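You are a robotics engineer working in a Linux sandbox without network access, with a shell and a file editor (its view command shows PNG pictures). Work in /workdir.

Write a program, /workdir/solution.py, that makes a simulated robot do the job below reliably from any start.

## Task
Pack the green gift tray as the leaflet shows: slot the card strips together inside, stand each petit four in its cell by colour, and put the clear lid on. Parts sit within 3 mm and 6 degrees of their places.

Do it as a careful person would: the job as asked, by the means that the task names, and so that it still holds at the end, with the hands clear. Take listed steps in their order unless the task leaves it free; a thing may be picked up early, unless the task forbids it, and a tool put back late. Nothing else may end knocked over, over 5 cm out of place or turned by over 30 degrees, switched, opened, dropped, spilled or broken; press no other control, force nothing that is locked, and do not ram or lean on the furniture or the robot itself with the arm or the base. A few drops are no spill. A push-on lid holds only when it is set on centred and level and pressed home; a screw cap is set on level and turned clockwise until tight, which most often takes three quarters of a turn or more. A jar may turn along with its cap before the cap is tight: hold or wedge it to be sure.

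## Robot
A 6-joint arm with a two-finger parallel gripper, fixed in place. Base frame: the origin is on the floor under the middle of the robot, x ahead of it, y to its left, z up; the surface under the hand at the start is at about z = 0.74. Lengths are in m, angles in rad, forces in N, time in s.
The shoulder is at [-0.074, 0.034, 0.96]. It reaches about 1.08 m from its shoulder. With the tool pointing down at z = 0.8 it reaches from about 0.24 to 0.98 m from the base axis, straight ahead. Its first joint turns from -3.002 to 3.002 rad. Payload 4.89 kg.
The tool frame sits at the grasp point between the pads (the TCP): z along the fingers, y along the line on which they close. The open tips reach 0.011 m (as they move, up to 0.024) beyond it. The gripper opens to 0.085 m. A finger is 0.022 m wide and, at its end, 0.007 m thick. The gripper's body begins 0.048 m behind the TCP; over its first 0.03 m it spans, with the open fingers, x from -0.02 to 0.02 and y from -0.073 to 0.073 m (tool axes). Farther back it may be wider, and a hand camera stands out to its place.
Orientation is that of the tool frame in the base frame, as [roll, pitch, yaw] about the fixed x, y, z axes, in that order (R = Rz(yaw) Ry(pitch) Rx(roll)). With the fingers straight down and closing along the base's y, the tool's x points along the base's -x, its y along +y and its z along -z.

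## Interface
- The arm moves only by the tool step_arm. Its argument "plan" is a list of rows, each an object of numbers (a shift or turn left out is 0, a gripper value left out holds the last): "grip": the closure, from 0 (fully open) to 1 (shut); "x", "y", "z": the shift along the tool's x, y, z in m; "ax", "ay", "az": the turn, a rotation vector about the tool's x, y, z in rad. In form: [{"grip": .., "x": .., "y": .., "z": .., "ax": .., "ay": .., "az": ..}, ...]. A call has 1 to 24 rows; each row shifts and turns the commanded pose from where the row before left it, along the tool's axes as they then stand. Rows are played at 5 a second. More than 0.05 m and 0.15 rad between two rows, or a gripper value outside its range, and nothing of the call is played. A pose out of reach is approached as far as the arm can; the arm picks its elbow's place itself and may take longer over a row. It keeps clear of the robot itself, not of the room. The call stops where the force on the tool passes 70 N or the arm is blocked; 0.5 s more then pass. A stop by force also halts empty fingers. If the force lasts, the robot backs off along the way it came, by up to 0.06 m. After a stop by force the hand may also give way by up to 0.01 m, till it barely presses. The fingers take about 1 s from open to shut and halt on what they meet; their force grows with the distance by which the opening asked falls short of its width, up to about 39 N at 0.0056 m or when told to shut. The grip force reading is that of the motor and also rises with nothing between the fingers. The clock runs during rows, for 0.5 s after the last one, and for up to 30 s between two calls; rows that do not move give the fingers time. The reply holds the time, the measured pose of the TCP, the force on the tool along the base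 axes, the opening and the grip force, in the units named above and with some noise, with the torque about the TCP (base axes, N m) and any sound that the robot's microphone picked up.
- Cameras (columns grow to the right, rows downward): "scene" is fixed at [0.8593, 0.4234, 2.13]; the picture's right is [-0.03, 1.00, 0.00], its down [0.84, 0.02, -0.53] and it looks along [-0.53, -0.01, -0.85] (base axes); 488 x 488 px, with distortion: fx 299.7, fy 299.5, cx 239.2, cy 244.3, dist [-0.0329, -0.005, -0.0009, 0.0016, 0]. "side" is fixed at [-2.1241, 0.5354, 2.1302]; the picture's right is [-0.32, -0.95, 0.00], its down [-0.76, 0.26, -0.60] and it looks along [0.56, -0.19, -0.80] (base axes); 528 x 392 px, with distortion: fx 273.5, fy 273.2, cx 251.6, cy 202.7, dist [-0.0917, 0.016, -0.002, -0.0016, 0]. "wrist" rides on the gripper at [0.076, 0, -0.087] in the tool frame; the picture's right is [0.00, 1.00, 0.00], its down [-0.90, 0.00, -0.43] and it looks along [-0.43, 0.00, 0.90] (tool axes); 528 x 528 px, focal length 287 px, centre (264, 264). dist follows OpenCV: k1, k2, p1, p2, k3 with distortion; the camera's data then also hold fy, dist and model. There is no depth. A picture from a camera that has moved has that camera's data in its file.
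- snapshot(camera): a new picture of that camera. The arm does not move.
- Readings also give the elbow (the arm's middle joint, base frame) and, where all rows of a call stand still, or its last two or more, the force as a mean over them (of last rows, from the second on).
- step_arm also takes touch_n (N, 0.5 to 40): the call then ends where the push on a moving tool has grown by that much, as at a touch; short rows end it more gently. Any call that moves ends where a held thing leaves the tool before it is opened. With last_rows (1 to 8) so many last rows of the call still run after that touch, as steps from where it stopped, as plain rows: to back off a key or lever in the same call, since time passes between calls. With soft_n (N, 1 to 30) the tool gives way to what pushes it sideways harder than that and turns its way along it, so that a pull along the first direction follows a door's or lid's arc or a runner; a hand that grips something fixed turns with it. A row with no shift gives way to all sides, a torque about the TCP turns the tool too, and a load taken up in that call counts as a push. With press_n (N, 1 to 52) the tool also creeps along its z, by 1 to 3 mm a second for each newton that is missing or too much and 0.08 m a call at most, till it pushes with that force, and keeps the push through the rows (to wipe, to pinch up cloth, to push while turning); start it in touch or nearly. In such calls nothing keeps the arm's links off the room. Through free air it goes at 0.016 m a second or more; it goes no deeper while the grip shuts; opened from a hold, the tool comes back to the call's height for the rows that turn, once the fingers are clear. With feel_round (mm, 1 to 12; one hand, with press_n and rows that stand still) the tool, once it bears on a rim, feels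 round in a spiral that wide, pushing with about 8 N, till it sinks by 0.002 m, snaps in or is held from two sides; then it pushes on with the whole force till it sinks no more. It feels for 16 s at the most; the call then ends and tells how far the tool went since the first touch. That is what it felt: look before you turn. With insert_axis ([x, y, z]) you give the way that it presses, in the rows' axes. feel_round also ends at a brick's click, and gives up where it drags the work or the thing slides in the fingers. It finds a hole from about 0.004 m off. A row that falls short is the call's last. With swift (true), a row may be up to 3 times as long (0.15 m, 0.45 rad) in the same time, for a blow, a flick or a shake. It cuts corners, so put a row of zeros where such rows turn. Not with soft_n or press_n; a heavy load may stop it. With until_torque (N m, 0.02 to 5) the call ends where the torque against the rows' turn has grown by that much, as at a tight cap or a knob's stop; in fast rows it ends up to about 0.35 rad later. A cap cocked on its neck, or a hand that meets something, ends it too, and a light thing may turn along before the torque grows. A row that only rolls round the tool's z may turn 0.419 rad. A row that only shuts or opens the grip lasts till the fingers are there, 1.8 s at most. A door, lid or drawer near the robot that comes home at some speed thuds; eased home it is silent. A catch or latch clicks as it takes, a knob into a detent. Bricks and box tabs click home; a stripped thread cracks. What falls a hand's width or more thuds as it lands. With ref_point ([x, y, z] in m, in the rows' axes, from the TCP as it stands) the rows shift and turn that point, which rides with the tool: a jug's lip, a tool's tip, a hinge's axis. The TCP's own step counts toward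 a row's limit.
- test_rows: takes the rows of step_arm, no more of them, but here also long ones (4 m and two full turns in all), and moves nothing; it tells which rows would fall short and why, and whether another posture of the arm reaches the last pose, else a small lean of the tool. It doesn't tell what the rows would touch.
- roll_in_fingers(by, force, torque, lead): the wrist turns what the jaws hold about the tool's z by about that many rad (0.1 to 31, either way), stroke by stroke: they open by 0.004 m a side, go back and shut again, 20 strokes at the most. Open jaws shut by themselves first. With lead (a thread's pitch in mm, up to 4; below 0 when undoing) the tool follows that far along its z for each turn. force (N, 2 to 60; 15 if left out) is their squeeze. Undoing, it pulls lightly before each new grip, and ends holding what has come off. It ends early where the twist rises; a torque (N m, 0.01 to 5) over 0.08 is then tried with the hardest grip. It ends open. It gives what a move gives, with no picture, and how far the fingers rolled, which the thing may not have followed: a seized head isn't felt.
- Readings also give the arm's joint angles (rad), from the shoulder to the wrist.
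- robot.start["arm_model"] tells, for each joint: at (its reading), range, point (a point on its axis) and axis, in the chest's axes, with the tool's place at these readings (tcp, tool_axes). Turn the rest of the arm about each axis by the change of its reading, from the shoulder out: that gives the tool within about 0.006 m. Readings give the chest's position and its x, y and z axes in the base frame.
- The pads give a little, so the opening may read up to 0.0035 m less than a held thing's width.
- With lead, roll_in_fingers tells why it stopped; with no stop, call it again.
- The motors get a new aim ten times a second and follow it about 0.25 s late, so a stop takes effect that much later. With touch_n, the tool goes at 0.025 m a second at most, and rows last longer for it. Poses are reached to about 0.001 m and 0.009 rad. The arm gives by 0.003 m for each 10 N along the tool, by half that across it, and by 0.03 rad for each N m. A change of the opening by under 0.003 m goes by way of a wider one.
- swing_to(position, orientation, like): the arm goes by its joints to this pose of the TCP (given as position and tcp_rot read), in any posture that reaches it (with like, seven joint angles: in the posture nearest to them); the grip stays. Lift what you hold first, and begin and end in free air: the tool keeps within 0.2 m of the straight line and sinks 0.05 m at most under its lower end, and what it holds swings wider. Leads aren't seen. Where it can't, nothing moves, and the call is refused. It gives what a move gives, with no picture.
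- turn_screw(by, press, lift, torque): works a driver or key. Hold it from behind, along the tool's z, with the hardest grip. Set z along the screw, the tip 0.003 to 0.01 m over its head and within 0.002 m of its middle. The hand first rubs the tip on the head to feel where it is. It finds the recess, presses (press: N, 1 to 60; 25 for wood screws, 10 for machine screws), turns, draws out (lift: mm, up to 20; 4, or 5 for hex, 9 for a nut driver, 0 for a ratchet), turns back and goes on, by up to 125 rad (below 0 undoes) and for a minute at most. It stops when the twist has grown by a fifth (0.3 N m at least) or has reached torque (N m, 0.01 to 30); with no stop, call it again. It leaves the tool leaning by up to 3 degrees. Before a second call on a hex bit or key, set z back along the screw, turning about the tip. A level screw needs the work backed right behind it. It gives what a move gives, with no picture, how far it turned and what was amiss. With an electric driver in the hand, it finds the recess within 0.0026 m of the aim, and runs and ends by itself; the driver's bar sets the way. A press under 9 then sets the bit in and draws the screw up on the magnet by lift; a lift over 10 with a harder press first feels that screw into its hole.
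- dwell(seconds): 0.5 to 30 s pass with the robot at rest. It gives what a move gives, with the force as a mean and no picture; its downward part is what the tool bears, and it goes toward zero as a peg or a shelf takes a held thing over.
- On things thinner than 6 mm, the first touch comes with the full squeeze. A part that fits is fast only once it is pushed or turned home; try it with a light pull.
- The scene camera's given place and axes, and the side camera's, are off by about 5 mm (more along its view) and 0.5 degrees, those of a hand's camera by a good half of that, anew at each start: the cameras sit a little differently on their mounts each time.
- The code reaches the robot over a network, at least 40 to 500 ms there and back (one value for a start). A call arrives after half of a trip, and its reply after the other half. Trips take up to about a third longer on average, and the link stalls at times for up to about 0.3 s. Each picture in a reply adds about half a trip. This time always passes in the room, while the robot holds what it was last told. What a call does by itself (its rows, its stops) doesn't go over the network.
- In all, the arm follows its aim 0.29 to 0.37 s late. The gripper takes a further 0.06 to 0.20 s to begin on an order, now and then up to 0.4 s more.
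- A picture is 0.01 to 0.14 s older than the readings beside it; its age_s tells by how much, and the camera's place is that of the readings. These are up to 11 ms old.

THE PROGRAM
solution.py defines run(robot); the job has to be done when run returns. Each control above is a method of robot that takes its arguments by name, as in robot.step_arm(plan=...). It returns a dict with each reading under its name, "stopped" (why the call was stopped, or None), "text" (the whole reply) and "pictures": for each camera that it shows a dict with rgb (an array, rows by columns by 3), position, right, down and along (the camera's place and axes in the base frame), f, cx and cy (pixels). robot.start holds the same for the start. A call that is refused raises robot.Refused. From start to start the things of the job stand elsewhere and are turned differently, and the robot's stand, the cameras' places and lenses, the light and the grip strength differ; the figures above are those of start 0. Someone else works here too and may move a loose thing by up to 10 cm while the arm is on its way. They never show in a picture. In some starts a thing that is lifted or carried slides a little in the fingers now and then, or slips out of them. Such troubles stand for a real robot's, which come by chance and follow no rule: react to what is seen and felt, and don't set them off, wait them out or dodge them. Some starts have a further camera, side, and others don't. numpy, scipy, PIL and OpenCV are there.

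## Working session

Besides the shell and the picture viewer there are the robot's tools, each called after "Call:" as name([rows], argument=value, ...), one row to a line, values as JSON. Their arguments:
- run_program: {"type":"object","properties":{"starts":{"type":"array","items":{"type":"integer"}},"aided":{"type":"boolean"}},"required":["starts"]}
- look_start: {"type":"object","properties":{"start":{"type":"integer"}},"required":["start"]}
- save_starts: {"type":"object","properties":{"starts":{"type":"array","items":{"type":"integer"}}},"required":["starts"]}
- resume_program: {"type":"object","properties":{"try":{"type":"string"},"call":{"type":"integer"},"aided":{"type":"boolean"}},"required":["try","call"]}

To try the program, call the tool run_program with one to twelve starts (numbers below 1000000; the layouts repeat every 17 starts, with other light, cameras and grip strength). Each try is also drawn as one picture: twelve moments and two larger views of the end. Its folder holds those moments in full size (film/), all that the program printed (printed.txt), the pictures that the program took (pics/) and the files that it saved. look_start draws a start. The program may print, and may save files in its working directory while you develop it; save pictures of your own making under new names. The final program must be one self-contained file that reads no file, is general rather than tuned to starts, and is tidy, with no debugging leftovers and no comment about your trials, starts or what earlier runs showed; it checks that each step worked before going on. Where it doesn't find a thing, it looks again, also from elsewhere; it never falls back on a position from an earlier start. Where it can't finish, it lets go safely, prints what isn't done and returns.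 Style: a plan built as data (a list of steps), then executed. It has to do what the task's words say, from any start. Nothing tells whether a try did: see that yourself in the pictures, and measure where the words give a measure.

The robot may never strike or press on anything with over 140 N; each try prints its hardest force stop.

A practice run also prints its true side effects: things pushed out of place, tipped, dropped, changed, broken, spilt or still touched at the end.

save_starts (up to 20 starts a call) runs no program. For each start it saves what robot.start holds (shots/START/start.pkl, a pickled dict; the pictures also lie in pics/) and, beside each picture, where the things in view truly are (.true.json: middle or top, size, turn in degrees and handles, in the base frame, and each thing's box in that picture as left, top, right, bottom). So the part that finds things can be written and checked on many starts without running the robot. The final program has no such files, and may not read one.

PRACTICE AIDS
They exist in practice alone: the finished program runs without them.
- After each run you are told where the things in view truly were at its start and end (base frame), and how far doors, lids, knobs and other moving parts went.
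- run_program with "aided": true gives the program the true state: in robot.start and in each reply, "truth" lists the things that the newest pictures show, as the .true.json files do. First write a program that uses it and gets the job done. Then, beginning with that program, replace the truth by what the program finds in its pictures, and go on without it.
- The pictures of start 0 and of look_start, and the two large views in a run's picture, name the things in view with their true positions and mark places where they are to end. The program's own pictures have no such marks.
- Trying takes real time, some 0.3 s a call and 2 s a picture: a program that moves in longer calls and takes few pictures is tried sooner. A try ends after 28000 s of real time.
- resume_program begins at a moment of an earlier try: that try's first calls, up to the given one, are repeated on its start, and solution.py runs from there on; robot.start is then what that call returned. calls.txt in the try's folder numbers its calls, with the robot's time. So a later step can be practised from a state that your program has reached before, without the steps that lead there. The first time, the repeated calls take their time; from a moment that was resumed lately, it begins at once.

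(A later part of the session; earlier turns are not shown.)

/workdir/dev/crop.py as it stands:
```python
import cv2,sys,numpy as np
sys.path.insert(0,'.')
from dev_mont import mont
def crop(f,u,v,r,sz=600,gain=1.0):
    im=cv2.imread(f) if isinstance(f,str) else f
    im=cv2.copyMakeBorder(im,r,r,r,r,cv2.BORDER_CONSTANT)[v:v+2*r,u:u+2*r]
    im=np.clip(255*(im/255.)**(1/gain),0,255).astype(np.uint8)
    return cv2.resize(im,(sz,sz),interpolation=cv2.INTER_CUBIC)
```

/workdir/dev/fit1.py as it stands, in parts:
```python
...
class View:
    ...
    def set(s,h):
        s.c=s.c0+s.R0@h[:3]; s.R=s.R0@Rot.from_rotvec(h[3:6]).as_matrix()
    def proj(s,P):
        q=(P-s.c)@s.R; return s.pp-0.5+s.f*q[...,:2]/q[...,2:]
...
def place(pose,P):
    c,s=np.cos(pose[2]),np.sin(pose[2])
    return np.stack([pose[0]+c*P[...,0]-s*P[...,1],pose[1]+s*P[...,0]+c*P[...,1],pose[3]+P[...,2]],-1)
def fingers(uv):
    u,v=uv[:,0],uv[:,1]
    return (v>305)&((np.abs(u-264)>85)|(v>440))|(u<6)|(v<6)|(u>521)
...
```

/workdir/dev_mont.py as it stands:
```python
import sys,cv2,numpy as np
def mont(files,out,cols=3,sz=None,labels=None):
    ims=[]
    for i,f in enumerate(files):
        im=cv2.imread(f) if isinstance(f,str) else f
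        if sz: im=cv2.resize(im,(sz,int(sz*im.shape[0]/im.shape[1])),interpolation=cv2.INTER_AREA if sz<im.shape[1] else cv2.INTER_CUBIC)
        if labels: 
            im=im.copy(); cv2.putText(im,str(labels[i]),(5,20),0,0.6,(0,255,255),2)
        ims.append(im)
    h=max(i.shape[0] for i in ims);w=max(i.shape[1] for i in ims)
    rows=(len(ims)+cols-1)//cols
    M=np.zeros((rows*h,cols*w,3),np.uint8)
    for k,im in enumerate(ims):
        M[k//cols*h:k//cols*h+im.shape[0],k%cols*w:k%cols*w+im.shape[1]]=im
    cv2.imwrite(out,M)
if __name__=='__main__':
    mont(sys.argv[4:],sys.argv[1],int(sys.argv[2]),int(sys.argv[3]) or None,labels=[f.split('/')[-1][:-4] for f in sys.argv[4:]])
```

View /workdir/v/a.png

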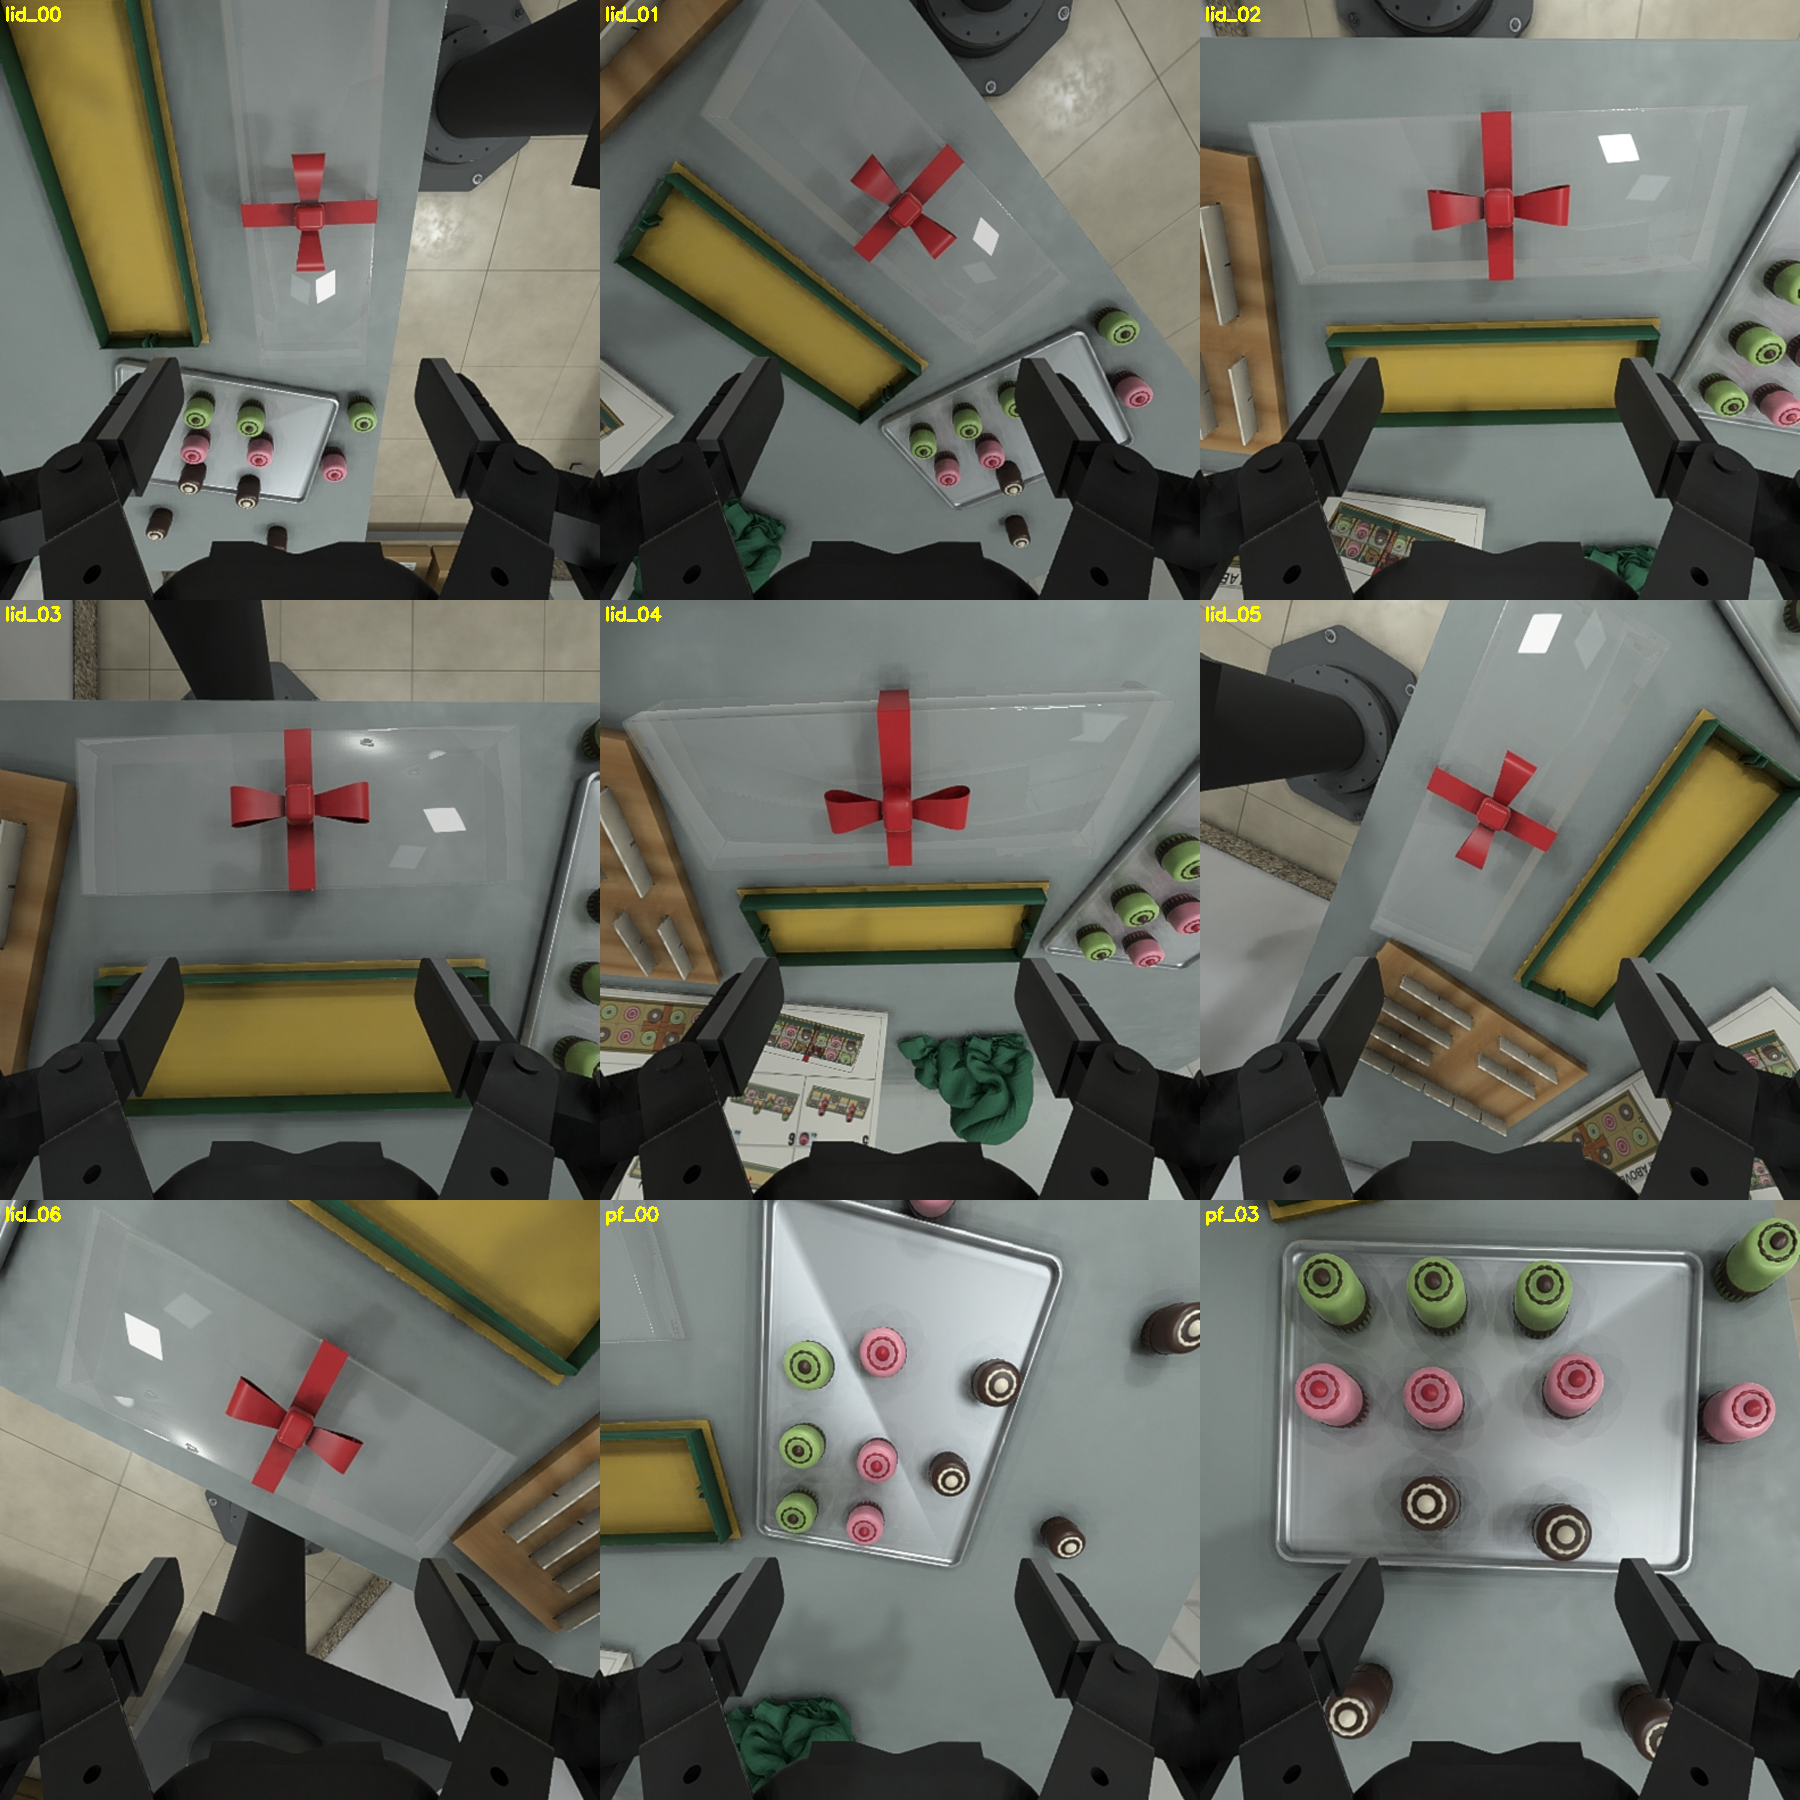

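View /workdir/v/b.png

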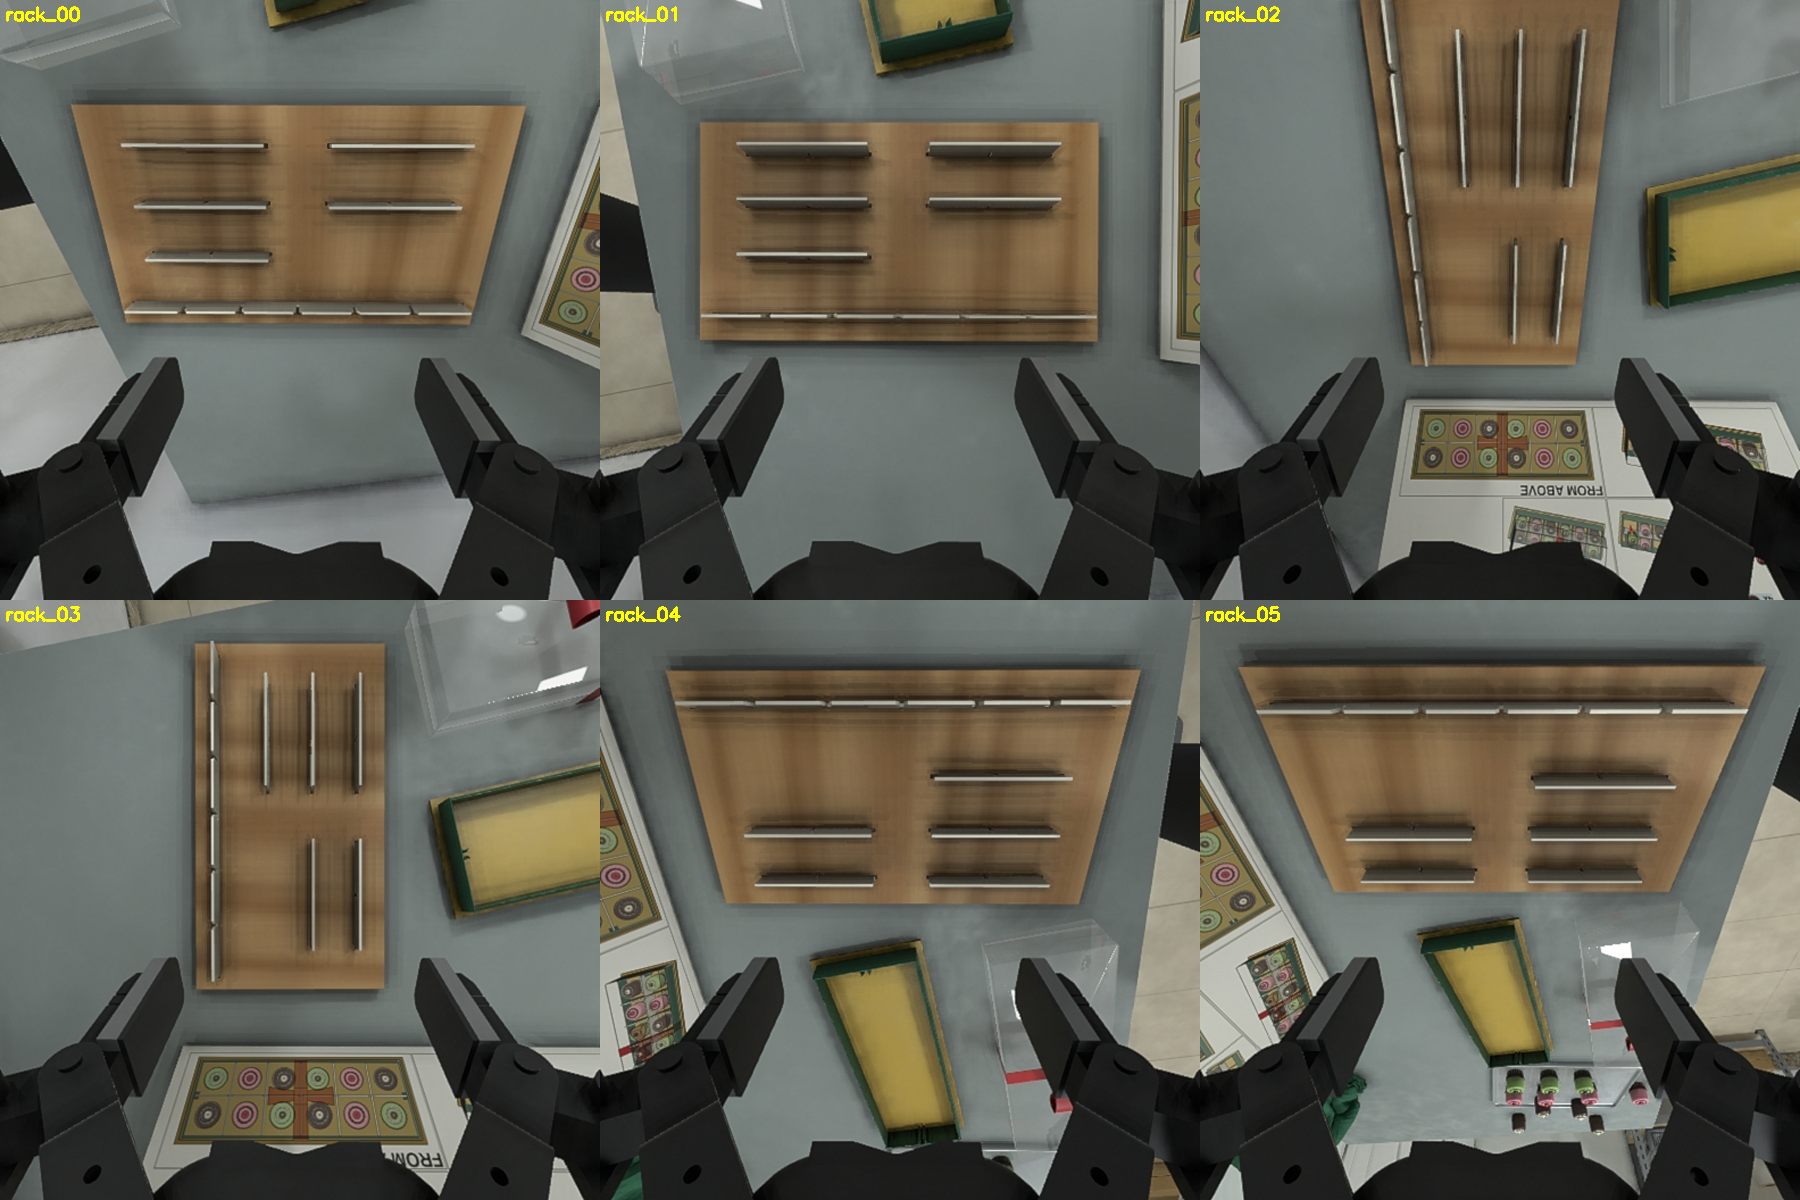

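```bash
cd /workdir; cat > dev/fit4.py <<'E'
import sys,glob;sys.path.insert(0,'dev')
from fit2 import *
from crop import *
np.set_printoptions(suppress=True,linewidth=250,precision=2)
x=np.load('dev/x15.npy')
V=[View(f) for f in sorted(glob.glob('runs/004_start15/lid_*.pkl')+glob.glob('runs/004_start15/tray_*.pkl')+glob.glob('runs/003_start15/tray_*.pkl')+glob.glob('runs/003_start15/lid*.pkl'))]
for v in V: v.set(x[:6])
def samp(v,img,P):
    uv=v.proj(P); o=map_coordinates(img,[uv[...,1],uv[...,0]],order=1,cval=np.nan)
    o[fingers(uv.reshape(-1,2)).reshape(o.shape)]=np.nan
    return o
pose=np.array([0.404,0.147,np.radians(-88.2),0.74])
a=np.arange(-.07,.07,.0005); z=np.arange(0.09,0,-.0005)
X,Y,Z=np.meshgrid(a,a,z,indexing='ij'); P=place(pose,np.stack([X,Y,Z],-1))
H=np.ones(X.shape)
for v in V:
    r=v.rgb.astype(float); m=np.clip((r[...,0]-1.25*r[...,1])/20+.3,0,1)
    H=np.fmin(H,samp(v,m,P))
H=(H*255).astype(np.uint8)
ims=[H.max(2).T[::-1],H.max(1).T,H.max(0).T,H[140].T,H[:,140].T]
out=[]
for im in ims:
    im=cv2.cvtColor(cv2.resize(im,None,fx=2,fy=2,interpolation=0),8)
    im[::40,:,1]=128; im[:,::40,1]=128; out.append(im)
mont(out,'v/a.png',3)
E
python3 dev/fit4.py
```

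```text
(no output)
```

View /workdir/v/a.png

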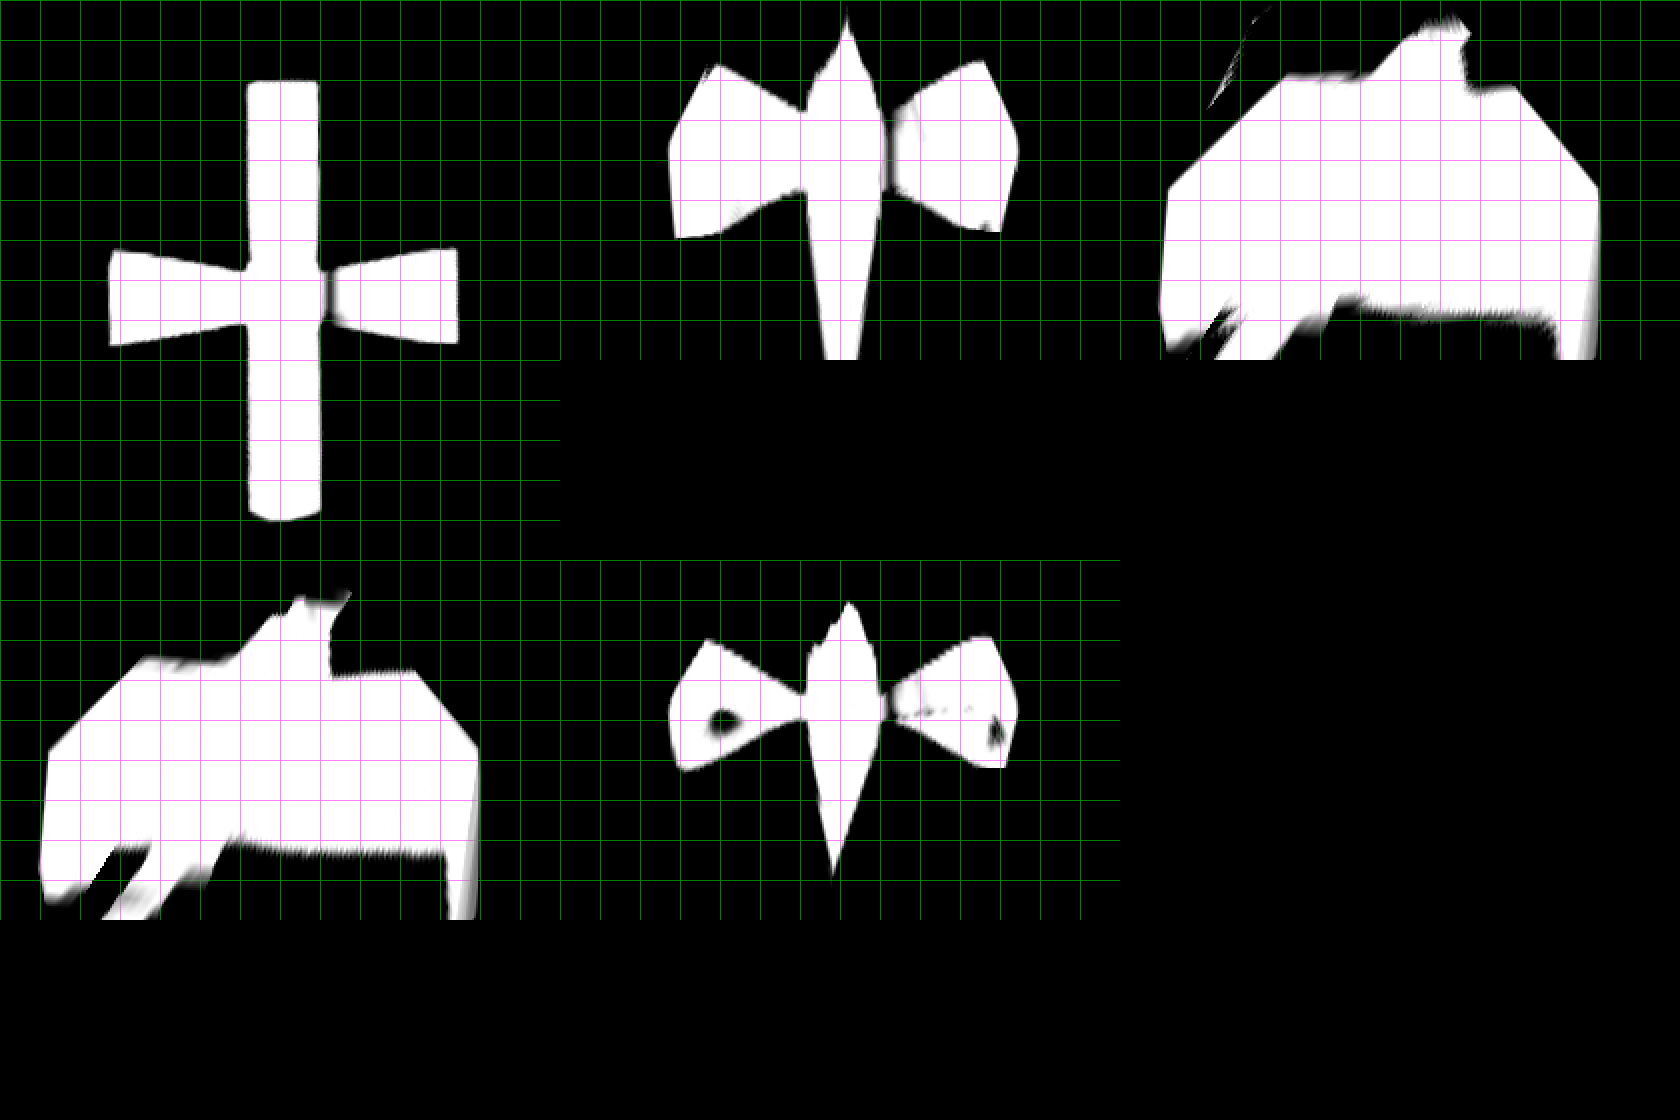

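```bash
cd /workdir; cat > dev/fit5.py <<'E'
import sys,glob;sys.path.insert(0,'dev')
from fit2 import *
from crop import *
np.set_printoptions(suppress=True,linewidth=250,precision=2)
x=np.load('dev/x15.npy')
pose=np.array([0.404+0.0042,0.147+0.0002-0.0008,np.radians(-88.0),0.74])
def box(lx,ly,z0,z1):
    c=[np.array([sx*lx,sy*ly,z]) for z in (z0,z1) for sx,sy in ((1,1),(1,-1),(-1,-1),(-1,1))]
    return [(c[i],c[j]) for i,j in ((0,1),(1,2),(2,3),(3,0),(4,5),(5,6),(6,7),(7,4),(0,4),(1,5),(2,6),(3,7))]
out=[]
for f in ['004_start15/lid_00','004_start15/lid_04','004_start15/lid_06','003_start15/tray_top','004_start15/tray_04','004_start15/tray_11']:
    v=View('runs/%s.pkl'%f); v.set(x[:6])
    c=v.proj(place(pose,np.array([0,0,0.055]))).astype(int); r=50
    im=crop(v.rgb[:,:,::-1],c[0],c[1],r,600,1.3)
    for a,b in box(.009,.011,.043,.069)+box(.009,.0537,0.043,.043):
        p=(v.proj(place(pose,np.array([a,b])))+.5-c+r)*6
        cv2.line(im,tuple(p[0].astype(int)),tuple(p[1].astype(int)),(0,255,255),1)
    out.append(im)
for f,u,w,r in [('004_start15/pf_side',262,262,40),('004_start15/grip_10',263,310,55),('003_start15/tray_end',285,430,55)]:
    out.append(crop('runs/%s.png'%f,u,w,r,600,1.5))
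mont(out,'v/a.png',3)
E
python3 dev/fit5.py
```

```text
(no output)
```

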